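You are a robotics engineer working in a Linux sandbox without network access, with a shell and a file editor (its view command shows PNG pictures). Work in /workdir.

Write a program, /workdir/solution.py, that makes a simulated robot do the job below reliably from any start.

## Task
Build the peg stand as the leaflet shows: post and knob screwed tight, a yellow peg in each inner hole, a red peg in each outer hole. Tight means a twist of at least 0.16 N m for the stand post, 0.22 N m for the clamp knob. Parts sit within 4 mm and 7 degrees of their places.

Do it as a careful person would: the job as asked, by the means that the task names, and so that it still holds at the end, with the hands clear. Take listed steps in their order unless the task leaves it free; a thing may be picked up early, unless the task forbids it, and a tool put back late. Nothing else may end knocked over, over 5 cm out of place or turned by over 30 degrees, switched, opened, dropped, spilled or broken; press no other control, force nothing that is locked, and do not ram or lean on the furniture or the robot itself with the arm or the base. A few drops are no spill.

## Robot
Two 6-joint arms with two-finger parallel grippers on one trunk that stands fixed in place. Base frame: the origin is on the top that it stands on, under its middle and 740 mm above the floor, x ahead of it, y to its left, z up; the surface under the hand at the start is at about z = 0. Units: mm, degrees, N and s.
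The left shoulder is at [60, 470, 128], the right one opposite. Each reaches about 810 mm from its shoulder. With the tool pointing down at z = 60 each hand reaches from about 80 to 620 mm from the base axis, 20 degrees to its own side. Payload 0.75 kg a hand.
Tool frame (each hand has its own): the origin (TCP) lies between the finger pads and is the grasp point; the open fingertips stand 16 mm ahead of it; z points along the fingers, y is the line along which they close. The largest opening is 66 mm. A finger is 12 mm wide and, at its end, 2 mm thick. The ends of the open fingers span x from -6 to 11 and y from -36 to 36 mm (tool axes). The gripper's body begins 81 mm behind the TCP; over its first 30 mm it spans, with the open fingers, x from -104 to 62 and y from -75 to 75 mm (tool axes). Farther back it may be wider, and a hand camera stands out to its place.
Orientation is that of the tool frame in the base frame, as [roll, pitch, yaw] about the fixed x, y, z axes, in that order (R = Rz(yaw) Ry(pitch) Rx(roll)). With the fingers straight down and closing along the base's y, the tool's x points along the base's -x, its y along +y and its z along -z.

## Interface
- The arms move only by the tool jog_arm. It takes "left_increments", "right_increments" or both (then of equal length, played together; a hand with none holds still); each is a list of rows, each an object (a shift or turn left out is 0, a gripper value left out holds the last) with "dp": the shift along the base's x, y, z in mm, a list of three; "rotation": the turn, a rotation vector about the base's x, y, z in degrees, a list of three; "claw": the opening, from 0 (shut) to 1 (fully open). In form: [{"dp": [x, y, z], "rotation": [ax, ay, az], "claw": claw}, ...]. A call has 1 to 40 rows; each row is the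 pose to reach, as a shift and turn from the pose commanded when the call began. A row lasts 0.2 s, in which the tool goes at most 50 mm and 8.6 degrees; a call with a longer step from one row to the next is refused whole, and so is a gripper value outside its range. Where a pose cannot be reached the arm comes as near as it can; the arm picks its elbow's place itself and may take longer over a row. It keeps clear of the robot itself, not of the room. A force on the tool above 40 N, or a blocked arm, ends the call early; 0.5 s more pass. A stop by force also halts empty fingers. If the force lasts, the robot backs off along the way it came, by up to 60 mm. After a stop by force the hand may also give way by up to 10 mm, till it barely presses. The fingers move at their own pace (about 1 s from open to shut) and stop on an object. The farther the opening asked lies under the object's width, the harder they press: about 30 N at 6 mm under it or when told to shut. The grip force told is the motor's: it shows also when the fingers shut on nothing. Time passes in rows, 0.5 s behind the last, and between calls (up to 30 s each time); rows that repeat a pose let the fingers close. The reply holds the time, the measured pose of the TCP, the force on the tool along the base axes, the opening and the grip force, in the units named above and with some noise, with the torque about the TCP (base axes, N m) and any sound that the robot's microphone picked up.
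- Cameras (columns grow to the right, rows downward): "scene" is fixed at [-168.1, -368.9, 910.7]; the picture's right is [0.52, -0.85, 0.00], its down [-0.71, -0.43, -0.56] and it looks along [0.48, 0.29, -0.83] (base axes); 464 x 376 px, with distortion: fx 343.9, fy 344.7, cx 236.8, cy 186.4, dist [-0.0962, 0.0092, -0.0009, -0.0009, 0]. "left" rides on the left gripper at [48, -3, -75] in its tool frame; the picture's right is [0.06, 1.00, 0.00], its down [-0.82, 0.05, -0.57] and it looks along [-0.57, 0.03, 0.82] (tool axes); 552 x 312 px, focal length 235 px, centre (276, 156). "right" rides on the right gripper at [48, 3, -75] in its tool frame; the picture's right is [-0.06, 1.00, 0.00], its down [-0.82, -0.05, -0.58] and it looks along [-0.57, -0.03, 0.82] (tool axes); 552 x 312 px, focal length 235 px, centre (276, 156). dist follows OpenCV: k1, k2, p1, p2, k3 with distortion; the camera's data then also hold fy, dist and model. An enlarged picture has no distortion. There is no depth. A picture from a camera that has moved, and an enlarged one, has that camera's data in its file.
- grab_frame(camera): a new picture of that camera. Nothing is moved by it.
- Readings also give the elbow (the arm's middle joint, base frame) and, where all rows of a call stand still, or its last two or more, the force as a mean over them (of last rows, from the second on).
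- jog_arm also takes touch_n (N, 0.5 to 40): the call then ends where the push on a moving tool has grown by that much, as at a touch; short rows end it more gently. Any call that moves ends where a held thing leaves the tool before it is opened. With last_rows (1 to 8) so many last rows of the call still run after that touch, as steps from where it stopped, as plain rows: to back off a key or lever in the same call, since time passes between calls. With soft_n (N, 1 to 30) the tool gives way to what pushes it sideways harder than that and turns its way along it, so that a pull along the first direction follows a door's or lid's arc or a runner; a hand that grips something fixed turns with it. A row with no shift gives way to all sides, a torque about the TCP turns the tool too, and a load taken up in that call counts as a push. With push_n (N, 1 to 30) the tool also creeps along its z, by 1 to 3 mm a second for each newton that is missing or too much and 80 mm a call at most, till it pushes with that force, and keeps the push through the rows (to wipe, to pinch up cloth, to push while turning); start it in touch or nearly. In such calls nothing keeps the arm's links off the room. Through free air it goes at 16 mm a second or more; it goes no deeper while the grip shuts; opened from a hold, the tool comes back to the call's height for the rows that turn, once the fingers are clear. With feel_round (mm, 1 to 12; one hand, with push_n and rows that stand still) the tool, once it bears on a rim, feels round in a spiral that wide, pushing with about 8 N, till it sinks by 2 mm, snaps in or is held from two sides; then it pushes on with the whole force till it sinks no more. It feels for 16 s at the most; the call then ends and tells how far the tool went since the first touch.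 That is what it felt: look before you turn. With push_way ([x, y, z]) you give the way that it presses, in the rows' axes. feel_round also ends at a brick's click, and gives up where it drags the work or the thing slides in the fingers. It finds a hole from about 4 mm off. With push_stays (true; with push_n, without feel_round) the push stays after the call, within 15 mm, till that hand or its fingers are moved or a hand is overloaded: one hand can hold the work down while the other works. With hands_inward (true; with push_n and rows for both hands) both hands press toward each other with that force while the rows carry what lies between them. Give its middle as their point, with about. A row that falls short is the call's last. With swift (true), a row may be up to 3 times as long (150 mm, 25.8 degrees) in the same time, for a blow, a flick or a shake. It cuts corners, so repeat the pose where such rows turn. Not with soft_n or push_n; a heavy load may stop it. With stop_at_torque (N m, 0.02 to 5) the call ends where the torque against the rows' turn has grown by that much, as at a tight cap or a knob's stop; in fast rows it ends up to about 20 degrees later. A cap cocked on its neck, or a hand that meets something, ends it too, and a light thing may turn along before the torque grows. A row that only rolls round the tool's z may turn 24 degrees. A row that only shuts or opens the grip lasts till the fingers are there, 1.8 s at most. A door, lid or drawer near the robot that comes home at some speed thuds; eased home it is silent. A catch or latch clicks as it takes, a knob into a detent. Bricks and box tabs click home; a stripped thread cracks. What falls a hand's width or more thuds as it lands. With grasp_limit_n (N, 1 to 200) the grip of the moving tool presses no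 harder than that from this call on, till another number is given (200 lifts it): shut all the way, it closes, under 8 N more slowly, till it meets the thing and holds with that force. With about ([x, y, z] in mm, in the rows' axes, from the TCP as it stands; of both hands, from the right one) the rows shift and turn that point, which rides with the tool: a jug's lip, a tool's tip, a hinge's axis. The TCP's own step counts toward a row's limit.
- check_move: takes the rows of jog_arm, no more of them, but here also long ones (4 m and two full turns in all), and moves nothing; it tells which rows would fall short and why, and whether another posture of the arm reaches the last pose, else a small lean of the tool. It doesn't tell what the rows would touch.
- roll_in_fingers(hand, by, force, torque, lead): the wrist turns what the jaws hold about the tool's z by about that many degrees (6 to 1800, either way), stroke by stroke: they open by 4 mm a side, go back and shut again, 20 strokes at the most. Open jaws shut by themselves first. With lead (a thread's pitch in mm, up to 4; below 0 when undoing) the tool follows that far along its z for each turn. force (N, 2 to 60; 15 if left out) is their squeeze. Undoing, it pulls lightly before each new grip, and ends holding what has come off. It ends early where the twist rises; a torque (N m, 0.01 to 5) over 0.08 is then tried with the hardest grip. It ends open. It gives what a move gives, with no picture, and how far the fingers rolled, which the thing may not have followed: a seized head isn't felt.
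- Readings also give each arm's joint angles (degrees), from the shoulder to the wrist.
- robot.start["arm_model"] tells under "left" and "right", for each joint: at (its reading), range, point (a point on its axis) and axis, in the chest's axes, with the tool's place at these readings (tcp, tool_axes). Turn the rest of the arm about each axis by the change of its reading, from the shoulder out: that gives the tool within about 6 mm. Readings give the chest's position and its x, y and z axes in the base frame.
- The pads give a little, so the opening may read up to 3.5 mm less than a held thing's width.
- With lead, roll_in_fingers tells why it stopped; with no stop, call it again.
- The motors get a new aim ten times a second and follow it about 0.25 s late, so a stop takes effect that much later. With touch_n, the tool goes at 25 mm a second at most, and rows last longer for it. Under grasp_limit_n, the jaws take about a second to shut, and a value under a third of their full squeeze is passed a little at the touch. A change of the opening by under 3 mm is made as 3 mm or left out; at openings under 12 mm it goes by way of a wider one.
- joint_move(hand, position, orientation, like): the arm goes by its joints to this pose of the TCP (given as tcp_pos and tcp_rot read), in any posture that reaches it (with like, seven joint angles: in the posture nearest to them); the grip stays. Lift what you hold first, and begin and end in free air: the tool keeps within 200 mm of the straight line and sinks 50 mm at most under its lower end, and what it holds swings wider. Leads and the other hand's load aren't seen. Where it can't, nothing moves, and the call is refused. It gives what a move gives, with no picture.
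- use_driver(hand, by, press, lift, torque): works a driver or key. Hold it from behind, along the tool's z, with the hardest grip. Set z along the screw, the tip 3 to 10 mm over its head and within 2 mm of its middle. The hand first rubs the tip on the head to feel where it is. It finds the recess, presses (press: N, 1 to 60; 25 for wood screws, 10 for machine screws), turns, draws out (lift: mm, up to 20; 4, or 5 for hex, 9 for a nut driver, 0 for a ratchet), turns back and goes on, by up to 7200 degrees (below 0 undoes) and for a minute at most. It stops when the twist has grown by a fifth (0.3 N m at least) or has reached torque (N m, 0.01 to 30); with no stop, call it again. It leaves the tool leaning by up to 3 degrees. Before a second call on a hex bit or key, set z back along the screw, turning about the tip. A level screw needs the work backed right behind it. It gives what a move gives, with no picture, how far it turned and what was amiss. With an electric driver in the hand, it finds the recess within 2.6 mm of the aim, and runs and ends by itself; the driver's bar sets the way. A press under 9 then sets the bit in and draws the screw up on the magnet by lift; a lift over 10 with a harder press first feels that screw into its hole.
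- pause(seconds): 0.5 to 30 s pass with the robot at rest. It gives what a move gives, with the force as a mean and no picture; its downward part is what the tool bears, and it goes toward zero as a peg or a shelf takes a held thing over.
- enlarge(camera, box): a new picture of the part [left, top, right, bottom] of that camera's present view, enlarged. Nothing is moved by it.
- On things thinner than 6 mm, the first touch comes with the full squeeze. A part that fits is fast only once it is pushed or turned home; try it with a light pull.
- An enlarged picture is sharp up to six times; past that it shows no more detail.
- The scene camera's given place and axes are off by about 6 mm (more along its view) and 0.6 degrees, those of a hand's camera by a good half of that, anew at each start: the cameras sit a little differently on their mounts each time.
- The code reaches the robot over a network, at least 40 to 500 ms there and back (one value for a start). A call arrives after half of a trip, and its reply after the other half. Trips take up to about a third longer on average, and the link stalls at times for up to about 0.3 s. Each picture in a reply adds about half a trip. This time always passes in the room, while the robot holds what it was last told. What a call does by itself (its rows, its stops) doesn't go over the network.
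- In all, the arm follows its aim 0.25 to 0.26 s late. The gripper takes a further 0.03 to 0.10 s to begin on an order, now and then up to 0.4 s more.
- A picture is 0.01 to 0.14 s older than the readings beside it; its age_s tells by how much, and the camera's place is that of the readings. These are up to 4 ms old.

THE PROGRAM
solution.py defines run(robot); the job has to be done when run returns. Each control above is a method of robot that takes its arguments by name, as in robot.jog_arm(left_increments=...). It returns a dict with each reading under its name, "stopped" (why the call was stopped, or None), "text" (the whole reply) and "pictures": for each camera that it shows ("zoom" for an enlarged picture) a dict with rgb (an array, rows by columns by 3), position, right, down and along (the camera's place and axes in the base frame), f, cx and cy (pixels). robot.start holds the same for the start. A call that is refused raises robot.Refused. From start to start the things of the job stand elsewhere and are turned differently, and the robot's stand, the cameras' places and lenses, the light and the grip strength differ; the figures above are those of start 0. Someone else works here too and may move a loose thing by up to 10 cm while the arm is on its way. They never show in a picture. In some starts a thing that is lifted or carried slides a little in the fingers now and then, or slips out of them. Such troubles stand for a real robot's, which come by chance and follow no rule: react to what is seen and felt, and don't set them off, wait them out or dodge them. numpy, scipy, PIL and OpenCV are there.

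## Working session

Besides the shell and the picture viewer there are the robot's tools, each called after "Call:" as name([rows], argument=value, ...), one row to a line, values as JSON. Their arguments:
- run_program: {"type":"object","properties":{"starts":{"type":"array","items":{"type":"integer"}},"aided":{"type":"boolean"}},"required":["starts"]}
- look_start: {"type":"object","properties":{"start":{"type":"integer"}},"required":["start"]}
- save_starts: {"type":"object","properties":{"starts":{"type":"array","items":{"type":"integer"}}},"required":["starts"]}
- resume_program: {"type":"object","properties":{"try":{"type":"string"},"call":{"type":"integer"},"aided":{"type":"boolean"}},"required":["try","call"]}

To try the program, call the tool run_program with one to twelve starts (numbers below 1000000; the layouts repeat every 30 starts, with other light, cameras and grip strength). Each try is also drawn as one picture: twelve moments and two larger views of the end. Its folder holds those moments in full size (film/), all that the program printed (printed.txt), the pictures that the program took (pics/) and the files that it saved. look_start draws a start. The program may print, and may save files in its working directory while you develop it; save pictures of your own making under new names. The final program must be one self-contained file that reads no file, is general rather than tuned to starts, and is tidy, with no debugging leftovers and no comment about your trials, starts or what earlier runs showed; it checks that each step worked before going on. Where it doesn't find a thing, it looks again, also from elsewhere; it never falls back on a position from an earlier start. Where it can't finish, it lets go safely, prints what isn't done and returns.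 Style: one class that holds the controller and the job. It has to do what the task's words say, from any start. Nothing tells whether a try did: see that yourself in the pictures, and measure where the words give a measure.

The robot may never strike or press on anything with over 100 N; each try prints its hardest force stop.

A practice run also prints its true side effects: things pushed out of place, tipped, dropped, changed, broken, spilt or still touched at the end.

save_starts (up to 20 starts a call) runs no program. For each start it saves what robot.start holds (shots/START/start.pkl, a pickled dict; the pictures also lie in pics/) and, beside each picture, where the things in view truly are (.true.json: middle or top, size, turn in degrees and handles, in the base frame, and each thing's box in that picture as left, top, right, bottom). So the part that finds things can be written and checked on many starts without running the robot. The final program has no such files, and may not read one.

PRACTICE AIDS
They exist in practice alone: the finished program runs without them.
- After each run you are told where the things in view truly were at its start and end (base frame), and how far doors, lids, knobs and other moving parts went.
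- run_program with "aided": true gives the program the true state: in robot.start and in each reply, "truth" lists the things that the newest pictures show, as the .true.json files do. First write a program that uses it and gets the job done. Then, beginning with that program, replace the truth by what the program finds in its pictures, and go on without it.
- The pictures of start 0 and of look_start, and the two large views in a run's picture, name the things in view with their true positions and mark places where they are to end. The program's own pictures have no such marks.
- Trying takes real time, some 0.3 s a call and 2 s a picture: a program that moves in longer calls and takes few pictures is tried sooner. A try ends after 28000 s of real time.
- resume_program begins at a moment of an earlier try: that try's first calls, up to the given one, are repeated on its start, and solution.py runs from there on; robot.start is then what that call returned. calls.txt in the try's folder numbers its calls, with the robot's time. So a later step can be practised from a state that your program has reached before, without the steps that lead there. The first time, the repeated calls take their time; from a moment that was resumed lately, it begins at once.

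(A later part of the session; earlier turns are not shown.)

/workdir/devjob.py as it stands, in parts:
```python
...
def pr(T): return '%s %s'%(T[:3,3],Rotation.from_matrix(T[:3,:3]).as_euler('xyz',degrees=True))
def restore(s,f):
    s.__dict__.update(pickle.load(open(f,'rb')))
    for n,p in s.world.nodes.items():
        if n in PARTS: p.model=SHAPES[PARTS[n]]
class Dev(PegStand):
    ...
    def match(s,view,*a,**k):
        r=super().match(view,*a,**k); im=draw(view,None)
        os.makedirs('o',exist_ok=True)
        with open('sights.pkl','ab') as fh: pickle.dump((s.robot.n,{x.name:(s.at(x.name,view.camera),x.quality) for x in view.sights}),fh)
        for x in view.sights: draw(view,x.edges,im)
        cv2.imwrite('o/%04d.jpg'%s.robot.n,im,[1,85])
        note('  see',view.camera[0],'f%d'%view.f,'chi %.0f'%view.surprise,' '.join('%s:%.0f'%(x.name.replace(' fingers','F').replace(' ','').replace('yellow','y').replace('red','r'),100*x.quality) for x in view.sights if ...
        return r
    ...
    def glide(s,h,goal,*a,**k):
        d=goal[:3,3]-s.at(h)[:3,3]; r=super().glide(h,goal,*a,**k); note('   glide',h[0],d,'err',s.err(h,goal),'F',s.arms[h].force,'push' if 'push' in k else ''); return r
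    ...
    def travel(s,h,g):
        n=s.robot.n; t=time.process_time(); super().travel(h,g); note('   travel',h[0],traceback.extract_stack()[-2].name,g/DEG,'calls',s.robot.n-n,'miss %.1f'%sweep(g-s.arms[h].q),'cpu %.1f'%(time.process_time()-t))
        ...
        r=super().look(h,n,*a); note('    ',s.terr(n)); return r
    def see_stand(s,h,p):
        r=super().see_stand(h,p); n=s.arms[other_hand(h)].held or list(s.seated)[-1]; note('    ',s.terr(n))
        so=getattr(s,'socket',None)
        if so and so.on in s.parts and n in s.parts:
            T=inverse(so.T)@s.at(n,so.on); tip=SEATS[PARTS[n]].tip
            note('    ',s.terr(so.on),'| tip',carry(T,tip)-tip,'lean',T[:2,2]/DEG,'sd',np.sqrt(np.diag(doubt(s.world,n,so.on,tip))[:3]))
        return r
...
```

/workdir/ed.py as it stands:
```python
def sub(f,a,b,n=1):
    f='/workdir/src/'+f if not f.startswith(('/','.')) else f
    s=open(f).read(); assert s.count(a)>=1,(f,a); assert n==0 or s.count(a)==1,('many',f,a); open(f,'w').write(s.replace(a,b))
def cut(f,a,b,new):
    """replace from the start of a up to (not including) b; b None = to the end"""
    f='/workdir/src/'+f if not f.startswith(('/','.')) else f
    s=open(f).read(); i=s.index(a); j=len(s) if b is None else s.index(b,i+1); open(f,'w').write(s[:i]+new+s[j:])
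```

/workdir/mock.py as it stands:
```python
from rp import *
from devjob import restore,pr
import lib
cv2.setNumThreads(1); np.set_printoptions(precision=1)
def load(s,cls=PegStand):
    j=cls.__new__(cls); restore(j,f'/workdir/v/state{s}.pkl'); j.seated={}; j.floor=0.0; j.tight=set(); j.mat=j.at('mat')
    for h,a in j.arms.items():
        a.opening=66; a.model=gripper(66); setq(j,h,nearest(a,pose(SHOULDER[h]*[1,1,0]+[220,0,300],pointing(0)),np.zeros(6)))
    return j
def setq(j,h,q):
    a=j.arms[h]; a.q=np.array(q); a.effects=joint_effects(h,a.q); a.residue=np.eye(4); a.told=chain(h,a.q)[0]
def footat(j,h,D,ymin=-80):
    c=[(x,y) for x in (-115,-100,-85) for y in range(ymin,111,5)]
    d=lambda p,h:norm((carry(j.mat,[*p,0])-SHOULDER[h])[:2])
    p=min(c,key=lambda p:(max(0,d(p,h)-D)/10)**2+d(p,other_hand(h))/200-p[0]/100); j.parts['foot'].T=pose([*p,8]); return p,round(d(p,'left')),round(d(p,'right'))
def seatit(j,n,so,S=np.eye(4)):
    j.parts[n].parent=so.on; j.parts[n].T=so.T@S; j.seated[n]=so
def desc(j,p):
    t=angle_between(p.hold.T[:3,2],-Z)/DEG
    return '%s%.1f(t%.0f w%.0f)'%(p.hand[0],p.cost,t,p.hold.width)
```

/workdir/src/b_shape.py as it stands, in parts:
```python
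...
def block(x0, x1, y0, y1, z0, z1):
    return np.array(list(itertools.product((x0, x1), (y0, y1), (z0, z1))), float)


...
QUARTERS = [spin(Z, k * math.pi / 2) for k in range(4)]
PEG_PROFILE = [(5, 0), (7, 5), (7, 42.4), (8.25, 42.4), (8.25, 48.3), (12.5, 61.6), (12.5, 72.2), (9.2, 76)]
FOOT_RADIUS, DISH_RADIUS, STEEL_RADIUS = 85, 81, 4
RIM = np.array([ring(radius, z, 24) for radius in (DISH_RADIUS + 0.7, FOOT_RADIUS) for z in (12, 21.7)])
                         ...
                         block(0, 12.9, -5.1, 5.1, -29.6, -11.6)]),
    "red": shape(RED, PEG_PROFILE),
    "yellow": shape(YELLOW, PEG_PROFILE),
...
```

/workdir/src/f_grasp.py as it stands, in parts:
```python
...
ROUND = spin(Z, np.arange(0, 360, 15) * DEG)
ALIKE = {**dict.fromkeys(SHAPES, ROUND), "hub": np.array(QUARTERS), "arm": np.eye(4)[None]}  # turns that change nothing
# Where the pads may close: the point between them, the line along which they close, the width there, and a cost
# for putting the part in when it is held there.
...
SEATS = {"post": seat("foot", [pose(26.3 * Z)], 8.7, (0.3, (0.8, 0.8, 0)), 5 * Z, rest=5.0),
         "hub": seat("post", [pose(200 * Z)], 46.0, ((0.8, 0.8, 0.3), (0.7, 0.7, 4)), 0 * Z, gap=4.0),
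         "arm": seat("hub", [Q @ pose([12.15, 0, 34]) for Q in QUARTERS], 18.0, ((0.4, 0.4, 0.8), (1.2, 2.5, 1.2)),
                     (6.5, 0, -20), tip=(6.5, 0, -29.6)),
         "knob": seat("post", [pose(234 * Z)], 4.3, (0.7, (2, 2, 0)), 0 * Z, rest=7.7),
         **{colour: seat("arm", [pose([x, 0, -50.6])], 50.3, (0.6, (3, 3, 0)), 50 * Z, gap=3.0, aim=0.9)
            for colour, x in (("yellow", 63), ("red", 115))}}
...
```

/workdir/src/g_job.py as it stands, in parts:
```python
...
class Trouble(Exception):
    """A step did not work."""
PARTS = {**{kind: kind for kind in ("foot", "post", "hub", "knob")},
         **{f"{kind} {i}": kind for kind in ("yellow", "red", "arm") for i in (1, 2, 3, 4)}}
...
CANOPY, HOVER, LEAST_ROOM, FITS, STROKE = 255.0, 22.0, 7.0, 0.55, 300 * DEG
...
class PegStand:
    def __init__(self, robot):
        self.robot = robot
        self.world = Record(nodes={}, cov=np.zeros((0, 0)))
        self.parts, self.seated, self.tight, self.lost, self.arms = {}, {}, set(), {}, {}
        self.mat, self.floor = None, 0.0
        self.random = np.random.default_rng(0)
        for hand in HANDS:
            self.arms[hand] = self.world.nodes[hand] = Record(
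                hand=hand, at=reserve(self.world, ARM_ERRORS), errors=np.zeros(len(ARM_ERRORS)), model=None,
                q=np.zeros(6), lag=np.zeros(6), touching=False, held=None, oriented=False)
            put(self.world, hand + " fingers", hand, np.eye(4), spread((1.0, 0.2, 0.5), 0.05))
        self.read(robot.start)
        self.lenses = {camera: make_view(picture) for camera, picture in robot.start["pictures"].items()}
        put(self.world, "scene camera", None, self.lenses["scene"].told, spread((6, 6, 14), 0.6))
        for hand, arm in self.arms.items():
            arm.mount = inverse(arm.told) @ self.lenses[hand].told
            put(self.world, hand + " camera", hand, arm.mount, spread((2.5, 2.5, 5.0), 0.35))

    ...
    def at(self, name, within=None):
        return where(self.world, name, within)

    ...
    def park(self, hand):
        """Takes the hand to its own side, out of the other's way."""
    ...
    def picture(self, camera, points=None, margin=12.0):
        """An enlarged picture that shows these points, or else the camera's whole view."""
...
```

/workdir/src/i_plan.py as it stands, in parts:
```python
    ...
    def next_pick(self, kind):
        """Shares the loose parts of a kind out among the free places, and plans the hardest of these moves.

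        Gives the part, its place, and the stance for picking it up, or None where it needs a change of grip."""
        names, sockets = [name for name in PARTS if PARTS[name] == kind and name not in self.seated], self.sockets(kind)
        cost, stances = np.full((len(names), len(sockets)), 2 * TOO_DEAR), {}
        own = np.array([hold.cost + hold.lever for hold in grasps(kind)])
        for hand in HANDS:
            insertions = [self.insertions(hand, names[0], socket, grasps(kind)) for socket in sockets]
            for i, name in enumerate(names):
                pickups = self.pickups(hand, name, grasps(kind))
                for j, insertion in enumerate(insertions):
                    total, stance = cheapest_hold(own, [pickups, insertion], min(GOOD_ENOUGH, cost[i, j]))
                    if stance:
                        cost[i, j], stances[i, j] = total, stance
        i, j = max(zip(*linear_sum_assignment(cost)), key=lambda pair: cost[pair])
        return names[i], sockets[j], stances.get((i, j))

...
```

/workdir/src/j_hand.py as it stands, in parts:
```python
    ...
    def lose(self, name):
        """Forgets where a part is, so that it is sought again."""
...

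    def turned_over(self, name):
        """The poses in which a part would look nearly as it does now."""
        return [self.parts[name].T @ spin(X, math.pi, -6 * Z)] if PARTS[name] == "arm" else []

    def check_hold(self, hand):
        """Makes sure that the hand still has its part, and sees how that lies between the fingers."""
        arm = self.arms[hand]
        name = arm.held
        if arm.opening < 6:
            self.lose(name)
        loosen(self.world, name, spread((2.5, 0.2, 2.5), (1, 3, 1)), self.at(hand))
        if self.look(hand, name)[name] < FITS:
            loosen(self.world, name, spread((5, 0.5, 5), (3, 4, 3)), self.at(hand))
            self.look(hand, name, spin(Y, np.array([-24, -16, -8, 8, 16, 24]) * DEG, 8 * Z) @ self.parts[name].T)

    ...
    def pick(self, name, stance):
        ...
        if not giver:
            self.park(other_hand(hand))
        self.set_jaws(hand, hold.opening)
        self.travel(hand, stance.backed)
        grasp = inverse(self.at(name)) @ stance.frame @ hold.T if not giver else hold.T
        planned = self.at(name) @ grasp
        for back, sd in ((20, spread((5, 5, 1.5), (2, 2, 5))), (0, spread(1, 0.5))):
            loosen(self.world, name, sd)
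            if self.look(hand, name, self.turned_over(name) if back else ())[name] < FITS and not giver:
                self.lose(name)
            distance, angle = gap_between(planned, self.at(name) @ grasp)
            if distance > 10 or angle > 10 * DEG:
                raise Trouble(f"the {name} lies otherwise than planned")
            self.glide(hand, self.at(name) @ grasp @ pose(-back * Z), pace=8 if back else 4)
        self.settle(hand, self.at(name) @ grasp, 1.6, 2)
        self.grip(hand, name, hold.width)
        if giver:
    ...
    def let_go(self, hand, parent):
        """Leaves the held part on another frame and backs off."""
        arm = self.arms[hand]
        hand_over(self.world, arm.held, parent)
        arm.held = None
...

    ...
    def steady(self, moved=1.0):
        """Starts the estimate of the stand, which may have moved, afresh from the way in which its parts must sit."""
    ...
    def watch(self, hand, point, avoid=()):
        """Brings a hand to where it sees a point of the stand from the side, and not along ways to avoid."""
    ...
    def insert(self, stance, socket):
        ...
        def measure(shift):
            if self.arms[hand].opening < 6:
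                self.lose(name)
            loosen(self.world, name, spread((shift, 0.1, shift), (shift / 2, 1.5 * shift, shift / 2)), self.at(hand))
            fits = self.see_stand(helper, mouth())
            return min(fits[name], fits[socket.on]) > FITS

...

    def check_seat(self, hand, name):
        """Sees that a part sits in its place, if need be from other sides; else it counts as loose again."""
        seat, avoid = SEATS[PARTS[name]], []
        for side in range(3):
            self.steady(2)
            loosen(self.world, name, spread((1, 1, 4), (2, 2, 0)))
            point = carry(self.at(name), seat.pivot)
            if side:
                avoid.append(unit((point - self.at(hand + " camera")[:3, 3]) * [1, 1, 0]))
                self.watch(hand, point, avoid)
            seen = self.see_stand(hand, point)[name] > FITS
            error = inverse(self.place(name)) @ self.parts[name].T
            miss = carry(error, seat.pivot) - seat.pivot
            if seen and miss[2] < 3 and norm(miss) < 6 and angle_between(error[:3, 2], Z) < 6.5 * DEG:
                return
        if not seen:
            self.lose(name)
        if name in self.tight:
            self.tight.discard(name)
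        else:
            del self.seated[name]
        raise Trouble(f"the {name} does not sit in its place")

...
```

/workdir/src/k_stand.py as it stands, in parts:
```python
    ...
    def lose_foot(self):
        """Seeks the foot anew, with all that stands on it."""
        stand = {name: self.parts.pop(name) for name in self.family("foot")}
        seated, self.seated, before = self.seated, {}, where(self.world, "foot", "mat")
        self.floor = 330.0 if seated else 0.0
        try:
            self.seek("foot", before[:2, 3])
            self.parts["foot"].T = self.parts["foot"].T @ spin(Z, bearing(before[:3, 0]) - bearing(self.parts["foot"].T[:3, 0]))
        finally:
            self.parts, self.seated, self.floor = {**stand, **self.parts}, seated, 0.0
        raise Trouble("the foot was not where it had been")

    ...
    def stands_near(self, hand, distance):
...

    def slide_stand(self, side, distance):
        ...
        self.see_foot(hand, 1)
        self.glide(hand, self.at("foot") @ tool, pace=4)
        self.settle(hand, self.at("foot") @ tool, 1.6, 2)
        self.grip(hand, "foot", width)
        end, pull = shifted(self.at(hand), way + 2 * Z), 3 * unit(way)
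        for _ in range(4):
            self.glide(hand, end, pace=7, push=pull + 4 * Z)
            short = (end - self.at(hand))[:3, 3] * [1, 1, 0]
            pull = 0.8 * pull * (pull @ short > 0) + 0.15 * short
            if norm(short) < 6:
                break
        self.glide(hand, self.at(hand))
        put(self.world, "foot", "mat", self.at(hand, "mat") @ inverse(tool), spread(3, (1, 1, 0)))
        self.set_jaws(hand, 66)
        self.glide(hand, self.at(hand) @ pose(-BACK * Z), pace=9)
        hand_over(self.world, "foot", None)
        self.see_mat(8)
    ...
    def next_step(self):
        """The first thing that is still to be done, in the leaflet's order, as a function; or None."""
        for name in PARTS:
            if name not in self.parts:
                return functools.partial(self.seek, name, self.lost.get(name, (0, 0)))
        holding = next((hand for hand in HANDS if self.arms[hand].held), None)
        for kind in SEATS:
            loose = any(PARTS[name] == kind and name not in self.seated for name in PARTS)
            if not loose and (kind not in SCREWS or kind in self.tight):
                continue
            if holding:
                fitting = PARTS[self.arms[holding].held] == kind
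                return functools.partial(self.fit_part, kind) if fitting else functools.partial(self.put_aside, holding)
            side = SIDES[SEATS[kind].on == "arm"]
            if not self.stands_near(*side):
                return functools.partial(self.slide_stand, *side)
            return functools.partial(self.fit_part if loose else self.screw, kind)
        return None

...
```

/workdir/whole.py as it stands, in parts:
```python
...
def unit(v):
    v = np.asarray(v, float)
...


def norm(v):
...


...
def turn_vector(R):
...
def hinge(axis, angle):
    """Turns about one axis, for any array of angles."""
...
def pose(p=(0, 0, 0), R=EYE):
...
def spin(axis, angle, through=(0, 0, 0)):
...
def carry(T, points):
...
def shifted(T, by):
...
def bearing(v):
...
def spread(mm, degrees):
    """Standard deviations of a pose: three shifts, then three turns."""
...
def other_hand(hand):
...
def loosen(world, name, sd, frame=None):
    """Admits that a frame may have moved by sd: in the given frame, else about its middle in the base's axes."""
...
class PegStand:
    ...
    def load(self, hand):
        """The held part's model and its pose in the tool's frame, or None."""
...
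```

View /workdir/v/m.png

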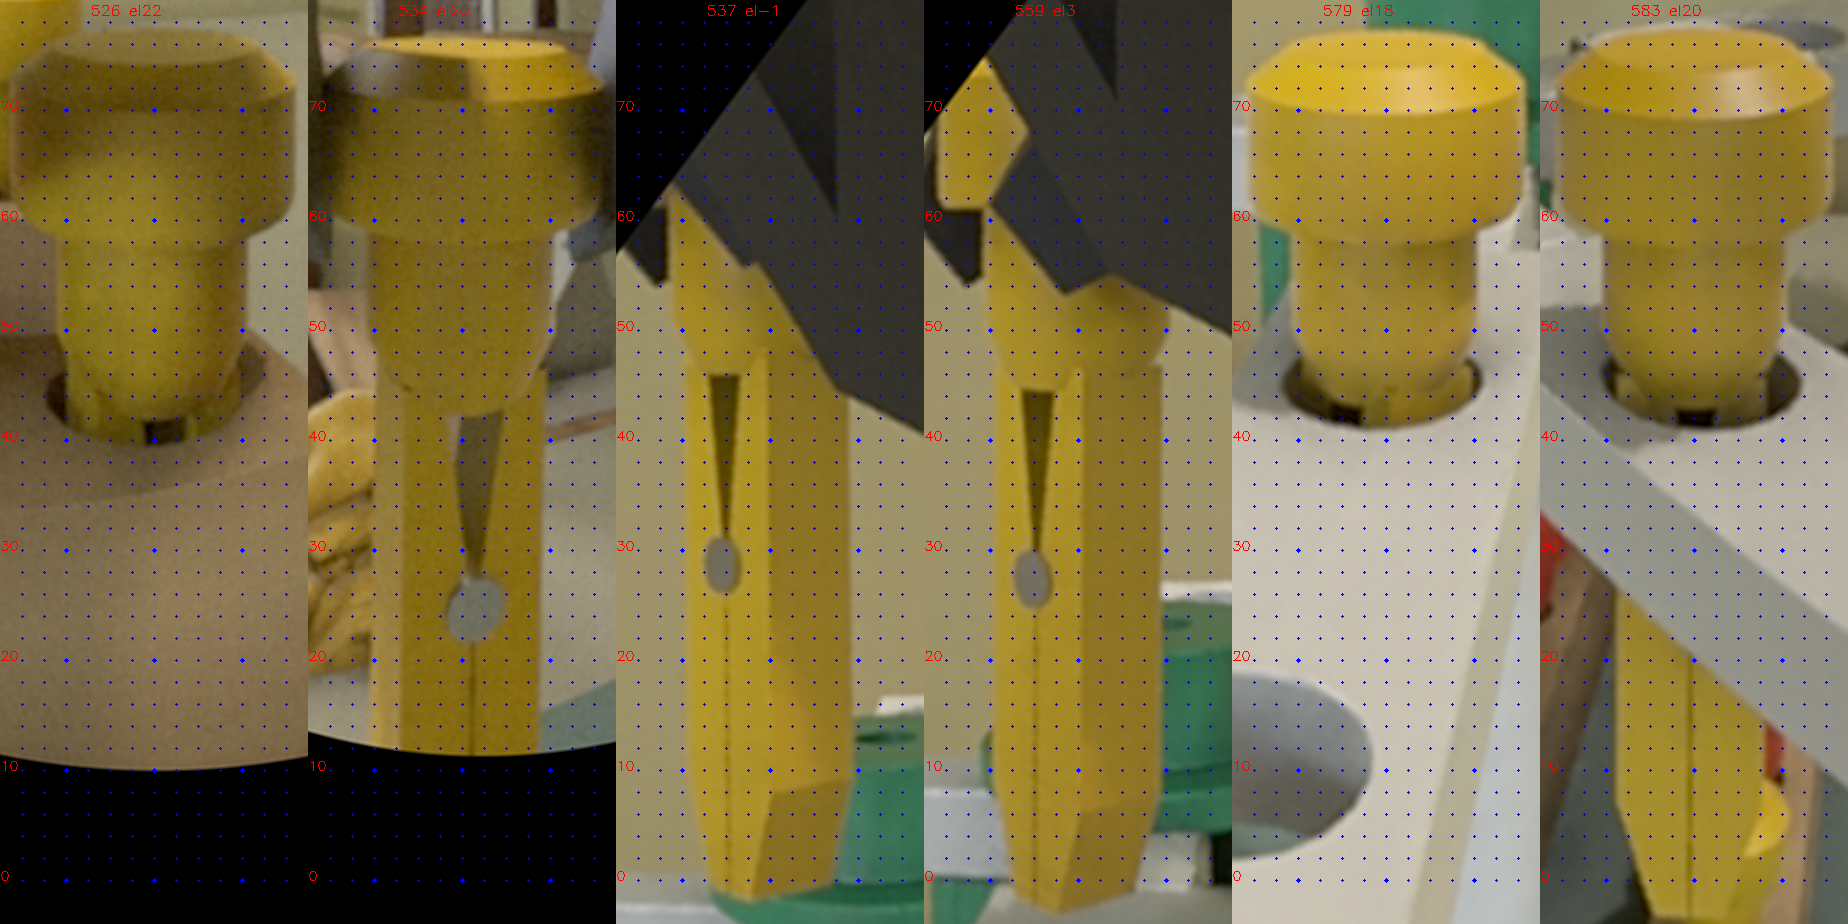

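```bash
cd /workdir && grep -n "RESTS" -B1 -A7 src/f_find.py | sed -n 1,22p; sed -n '/^def find_part/,$p' src/f_find.py; grep -n "^def block(" -A3 src/b_shape.py; python - <<'EOF'
import json,glob
out=[]
for s in range(30):
    t=json.load(open(f'/workdir/shots/{s}/pics/000_scene.true.json')); t=t if isinstance(t,list) else [v for v in t.values() if isinstance(v,list)][0]
    out.append(sorted({(round(x['yaw']),x['tilt']) for x in t if 'hanging' in x['name']}))
print(out)
EOF
```

```text
46-# The ways in which each part can rest: its axes, the height at which its outline is, and its period in degrees.
47:RESTS = {"foot": [(EYE, 24, 1)], "post": [(LYING, 21, 360), (EYE, 207, 1)],
48-         "hub": [(EYE, 24, 90), (OVER, 34, 90), (LYING @ hinge(Z, 45 * DEG), 34, 360)],
49-         "knob": [(EYE, 16, 1), (OVER, 26, 1), (hinge(Y, 115 * DEG), 26, 360)],
50-         "arm": [(hinge(X, k * DEG), 28, 360) for k in (0, 45, 90, 180, -90, -45)],
51-         **{colour: [(EYE, 76, 1), (hinge(Y, 85 * DEG), 17, 360)] for colour in ("red", "yellow")}}
52-
53-
54-def colour_maps(view):
--
91-    """For one way of lying: the part's turns, and for each what its outline from above adds and takes."""
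92:    R, _, period = RESTS[kind][rest]
93-    wide = body([solid for solid in SHAPES[kind].solids if np.ptp(solid, axis=0)[:2].max() > 8])
94-    size, found = 2 * int(np.linalg.norm((wide.corners - wide.middle) @ R[:2].T, axis=1).max() / STEP) + 9, []
95-    for yaw in np.arange(0, period, min(15, 450 / wide.radius)) * DEG:
96-        T = pose(R=hinge(Z, yaw) @ R) @ pose(-wide.middle)
97-        inside = np.zeros((size, size), np.float32)
98-        for solid in wide.solids:
99-            fill_outline(inside, carry(T, solid)[:, 1::-1] / STEP + size // 2)
--
153-    known = known + [(m, pose()) for m in (*RAILS, *RACKS, LEAFLET)]
154:    maps = {level: mosaic(views, COLOUR[kind], level, alike) for _, level, _ in RESTS[kind]}
def find_part(views, kind, known, least):
    """The best fit (in the mat's frame) of one more part of a kind beside the known ones, or None."""
    model, guesses = SHAPES[kind], []
    alike = [other for other in known if (other[0].tint == model.tint).all()]
    known = known + [(m, pose()) for m in (*RAILS, *RACKS, LEAFLET)]
    maps = {level: mosaic(views, COLOUR[kind], level, alike) for _, level, _ in RESTS[kind]}
    for rest, (_, level, _) in enumerate(RESTS[kind]):
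        for T, template in templates(kind, rest):
            score = cv2.filter2D(maps[level], -1, template, borderType=cv2.BORDER_CONSTANT)
            for _ in range(3):
                cell = np.unravel_index(score.argmax(), score.shape)
                place = np.r_[np.array(cell) * STEP - FIELD, 0]
                guesses.append(Record(score=score[cell], rest=rest, T=shifted(T, place), place=place, upright=level > 50))
                cv2.circle(score, (int(cell[1]), int(cell[0])), 8, -1.0, -1)
    guesses = sorted((g for g in guesses if g.score > 0.12), key=lambda g: -g.score)
    for _ in range(6):
        if not guesses:
            break
        first, tried, fits = guesses[0], [], []
        for g in [g for g in guesses if norm(g.place - first.place) < 25 and g.score > 0.9 * first.score - 0.12]:
            if all(g.rest != other.rest or gap_between(g.T, other.T)[1] > 100 * DEG for other in tried):
                tried.append(g)
                T = shifted(g.T, (MAT_TOP - carry(g.T, model.corners)[:, 2].min()) * Z) if g.upright else lay_down(model, g.T, known)
                fits.append(test_pose(views, kind, T, spread((5, 5, 1), 0.7) if g.upright else spread((4, 4, 5), (5, 5, 4)), known))
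        best = max(fits, key=lambda found: found.mark)
        if best.mark > least:
            return best
        guesses = [g for g in guesses if norm(g.place - first.place) >= 25]
    return None
5:def block(x0, x1, y0, y1, z0, z1):
6-    return np.array(list(itertools.product((x0, x1), (y0, y1), (z0, z1))), float)
7-
8-
[[(-96, 0)], [(-100, 0)], [(-89, 0)], [(-104, 0)], [(-99, 0)], [(-94, 0)], [(-85, 0)], [(-90, 0)], [(-90, 0)], [(-97, 0)], [(-94, 0)], [(-94, 0)], [(-94, 0)], [(-88, 0)], [(-97, 0)], [(-92, 0)], [(-92, 0)], [(-91, 0)], [(-100, 0)], [(-98, 0)], [(-92, 0)], [(-85, 0)], [(-86, 0)], [(-87, 0)], [(-96, 0)], [(-99, 0)], [(-92, 0)], [(-97, 0)], [(-89, 0)], [(-82, 0)]]
```

```bash
cd /workdir && cat > e1.py <<'EOF'
from ed import *
cut('b_shape.py',"PEG_PROFILE =","FOOT_RADIUS,",'''PEG_HEAD = [(6.3, 45), (8.15, 50), (8.15, 61.4), (12.5, 61.4), (12.5, 72.2), (9.2, 76)]
PEG_CLIP = [block(-4.5, 4.5, -6.5, 6.5, 8.5, 46), block(-4.5, 4.5, -6.5, 6.5, 0, 8.5) * ([[1, 0.54, 1], [1, 1, 1]] * 4)]
''')
sub('b_shape.py',"PEG_PROFILE)","PEG_HEAD, PEG_CLIP)",0)
sub('f_grasp.py','''[pose([x, 0, -50.6])], 50.3, (0.6, (3, 3, 0)), 50 * Z, gap=3.0, aim=0.9)''','''[pose([x, 0, -61.7])], 61.4, (0.5, (1.5, 1.5, 4)), 61 * Z, gap=22.0, aim=1.0)''')
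cut('j_hand.py',"    def turned_over(","    def check_hold",'''    def lookalikes(self, name):
        """The other poses in which a part would look nearly as it does now."""
        return self.parts[name].T @ LOOKALIKES.get(PARTS[name], ROUND[:0])

''')
sub('j_hand.py',"self.turned_over(name)","self.lookalikes(name)")
sub('f_grasp.py',"# Where the pads may close","""LOOKALIKES = {"arm": spin(X, np.array([math.pi]), -6 * Z), "red": ROUND[2:12:2], "yellow": ROUND[2:12:2]}
# Where the pads may close""")
cut('j_hand.py',"    def see_stand(","    def check_seat",'''    def see_stand(self, hand, point, name=None):
        """Looks at the stand round a point; the hub may have turned, and so may the named part."""
        fits = self.match(self.picture(hand, [point], 60), name, self.lookalikes(name) if name else ())
        if "hub" in self.seated and "knob" not in self.tight and fits.get("hub", 1) < FITS:
            self.steady()
            turns = self.parts["hub"].T @ spin(Z, np.array([-40, -30, -20, -10, 10, 20, 30, 40]) * DEG)
            fits = self.match(self.picture(hand, [point], 110), "hub", turns)
        return fits

    def insert(self, stance, socket):
        """Puts the held part in its place under the other hand's eye, lets go, and sees that it sits."""
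        hand, helper, name = stance.hand, other_hand(stance.hand), self.arms[stance.hand].held
        seat = SEATS[PARTS[name]]

        def rest():
            turned = 0 if PARTS[name] == "arm" else bearing(self.at(name, socket.on)[:3, 0])
            return self.at(socket.on) @ socket.T @ pose(seat.rest * Z, hinge(Z, turned))

        def tool(height):
            return rest() @ pose(height * Z) @ self.at(hand, name)

        def offset():
            T = inverse(rest()) @ self.at(name)
            return carry(T, seat.tip) - seat.tip, norm(turn_vector(T))

        def mouth():
            return carry(rest(), seat.tip + seat.depth * Z)

        def measure(shift, turned=None):
            if self.arms[hand].opening < 6:
                self.lose(name)
            loosen(self.world, name, spread((shift, 0.1, shift), (shift / 2, 1.5 * shift, shift / 2)), self.at(hand))
            fits = self.see_stand(helper, mouth(), turned)
            if offset()[1] > 30 * DEG:
                raise Trouble(f"the {name} lies otherwise in the hand than planned")
            return min(fits[name], fits.get(socket.on, fits["hub"])) > FITS

        def aim():
            for height in (9, 6, 3.5, 12, 6, 3.5, 12, 6, 3.5):
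                self.glide(hand, tool(seat.depth + height), pace=4)
                miss, angle = offset()
                if height < 7 and norm(miss[:2]) < seat.aim and angle < 1.5 * DEG:
                    break

        def sink(height, spare):
            for lower in (0, 2):
                way = offset()[0][2] - height + lower
                goal = tool(height) if way > 20 else shifted(self.at(hand), -way * rest()[:3, 2])
                self.glide(hand, goal, pace=4 if way > 20 else 2.5, push=0 * Z)
                loosen(self.world, "foot", spread(0.7, (0.2, 0.2, 0.5)))
                loosen(self.world, socket.on, spread(0.2, 1.5 if socket.on == "hub" else 0.2))
                measure(1)
                if offset()[0][2] < height + spare:
                    return True
            return False

        self.park(helper)
        self.travel(hand, stance.risen)
        avoid = [unit(np.cross(Z, self.at(hand)[:3, 1]))]
        for attempt in range(6):
            self.steady()
            self.check_hold(hand)
            if attempt % 2 == 0:
                avoid = [self.watch(helper, mouth(), avoid)]
            if measure(1, name):
                self.glide(hand, tool(seat.depth + 12), pace=4)
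                self.match(self.picture(hand, [mouth()], 50))
                measure(0.3)
                aim()
                if (seat.depth < 10 or sink(0.9 * seat.depth - 5.5, 3)) and sink(seat.gap or -1.5, 3.5 + seat.gap / 4):
                    break
                self.glide(hand, shifted(self.at(hand), (seat.depth + 14 - offset()[0][2]) * Z), pace=5)
        else:
            raise Trouble(f"the {name} does not go in")
        self.let_go(hand, socket.on)
        self.seated[name] = socket
        self.check_seat(helper, name)

''')
sub('j_hand.py',"seen = self.see_stand(hand, point)[name]","seen = self.see_stand(hand, point, name)[name]")
sub('i_plan.py','''        cost, stances = np.full(''','''        names = [name for name in names if self.parts[name].parent != "mat"] or names
        cost, stances = np.full(''')
sub('k_stand.py',"pull = 0.8 * pull * (pull @ short > 0) + 0.15 * short","pull = pull * (pull @ short > 0) + 0.2 * short")
sub('k_stand.py','''            if not self.stands_near(*side):
                return functools.partial(self.slide_stand, *side)
''','''            if side != self.side and not self.stands_near(*side):
                return functools.partial(self.slide_stand, *side)
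            self.side = side
''')
sub('k_stand.py','''        self.floor = 330.0 if seated else 0.0
''','''        self.floor, self.side = 330.0 if seated else 0.0, None
''')
sub('g_job.py',"self.mat, self.floor = None, 0.0","self.mat, self.floor, self.side = None, 0.0, None")
sub('./devjob.py',"def see_stand(s,h,p):\n        r=super().see_stand(h,p)","def see_stand(s,h,p,*a):\n        r=super().see_stand(h,p,*a)")
sub('./devjob.py',"def restore(s,f):\n","def restore(s,f):\n    s.side=None\n")
EOF
python e1.py; export OMP_NUM_THREADS=1; ls v/state*.pkl | wc -l; tail -12 t11.py
```

```text
26
    if not os.path.exists(f'v/state{s}.pkl'): continue
    j=load(s,Mock); j.lost={}; j.out=[]; j.t=j.pics=j.k=0; t=time.time(); bad=0
    for n in PARTS:
        if n not in j.parts: j.parts[n]=put(j.world,n,'mat',pose([100,100,0])@lying('arm')[3],np.ones(6),SHAPES[PARTS[n]])
    for i in range(60):
        step=j.next_step()
        if not step or bad>2: break
        try: step()
        except Trouble as e:
            j.out.append('!!%s@%s'%(e,traceback.extract_tb(e.__traceback__)[-3].name)); bad+=1; j.recover()
    import re
    print(s,re.sub(r'[YRA][lr][01]\.\d\(t\d+ w[12]5\) >[01]\.\d','.',' '.join(j.out)).replace(' w25','').replace(' w22',''),'| sim %.0f pics %d cpu %.0f'%(j.t,j.pics,time.time()-t),flush=True)
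```

```bash
cd /workdir && python - <<'EOF'
from ed import *
sub('j_hand.py','fits.get(socket.on, fits["hub"])','fits[socket.on]')
EOF
export OMP_NUM_THREADS=1; echo 0 12 13 22 | xargs -n2 -P2 python t11.py 2>&1 | cut -c1-330; ./mk "" 6
```

```text
13 slide Al0.0(t0 w27) down slide Pr0.0(t90) >0.0 screw Hl0.0(t20 w58) >0.2 Al1.4(t150 w27) Ar0.0(t30 w27) >0.0 Al0.0(t10 w27) >0.3 Al0.0(t20 w27) >0.1 Al0.0(t10 w27) >0.0 Kr0.0(t40 w32) >0.0 screw slide . . . . . . . . | sim 1268 pics 178 cpu 23
0 slide Al0.0(t0 w27) down slide Pr0.0(t100) >0.0 screw Hr0.1(t40 w58) >0.3 Al0.5(t20 w27) >0.0 Al0.5(t10 w27) >0.0 Al0.0(t40 w27) >0.3 Al0.0(t30 w27) >0.1 Kr0.0(t40 w32) >0.0 screw slide . . . . . . . . | sim 1259 pics 174 cpu 23
12 slide Al0.0(t0 w27) down slide Pl0.3(t90) >0.0 screw Hl0.3(t10 w58) >0.1 Al0.4(t90 w11) >0.1 Al0.7(t30 w27) >0.7 Al0.0(t10 w27) >0.0 Al0.0(t20 w27) >0.0 Kr0.0(t40 w32) >0.0 screw slide . . . . . . . . | sim 1253 pics 174 cpu 19
22 slide Al0.5(t0 w27) down slide Hl0.0(t0 w17) down slide Pr0.1(t100) >0.0 screw Hl0.5(t10 w58) >0.1 Al1.5(t30 w27) >0.3 Al0.5(t0 w27) >0.1 Al0.8(t30 w27) >0.1 Al0.0(t20 w27) >0.0 Kr0.1(t50 w32) >0.0 screw slide . . . . . . . . | sim 1303 pics 178 cpu 38
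```

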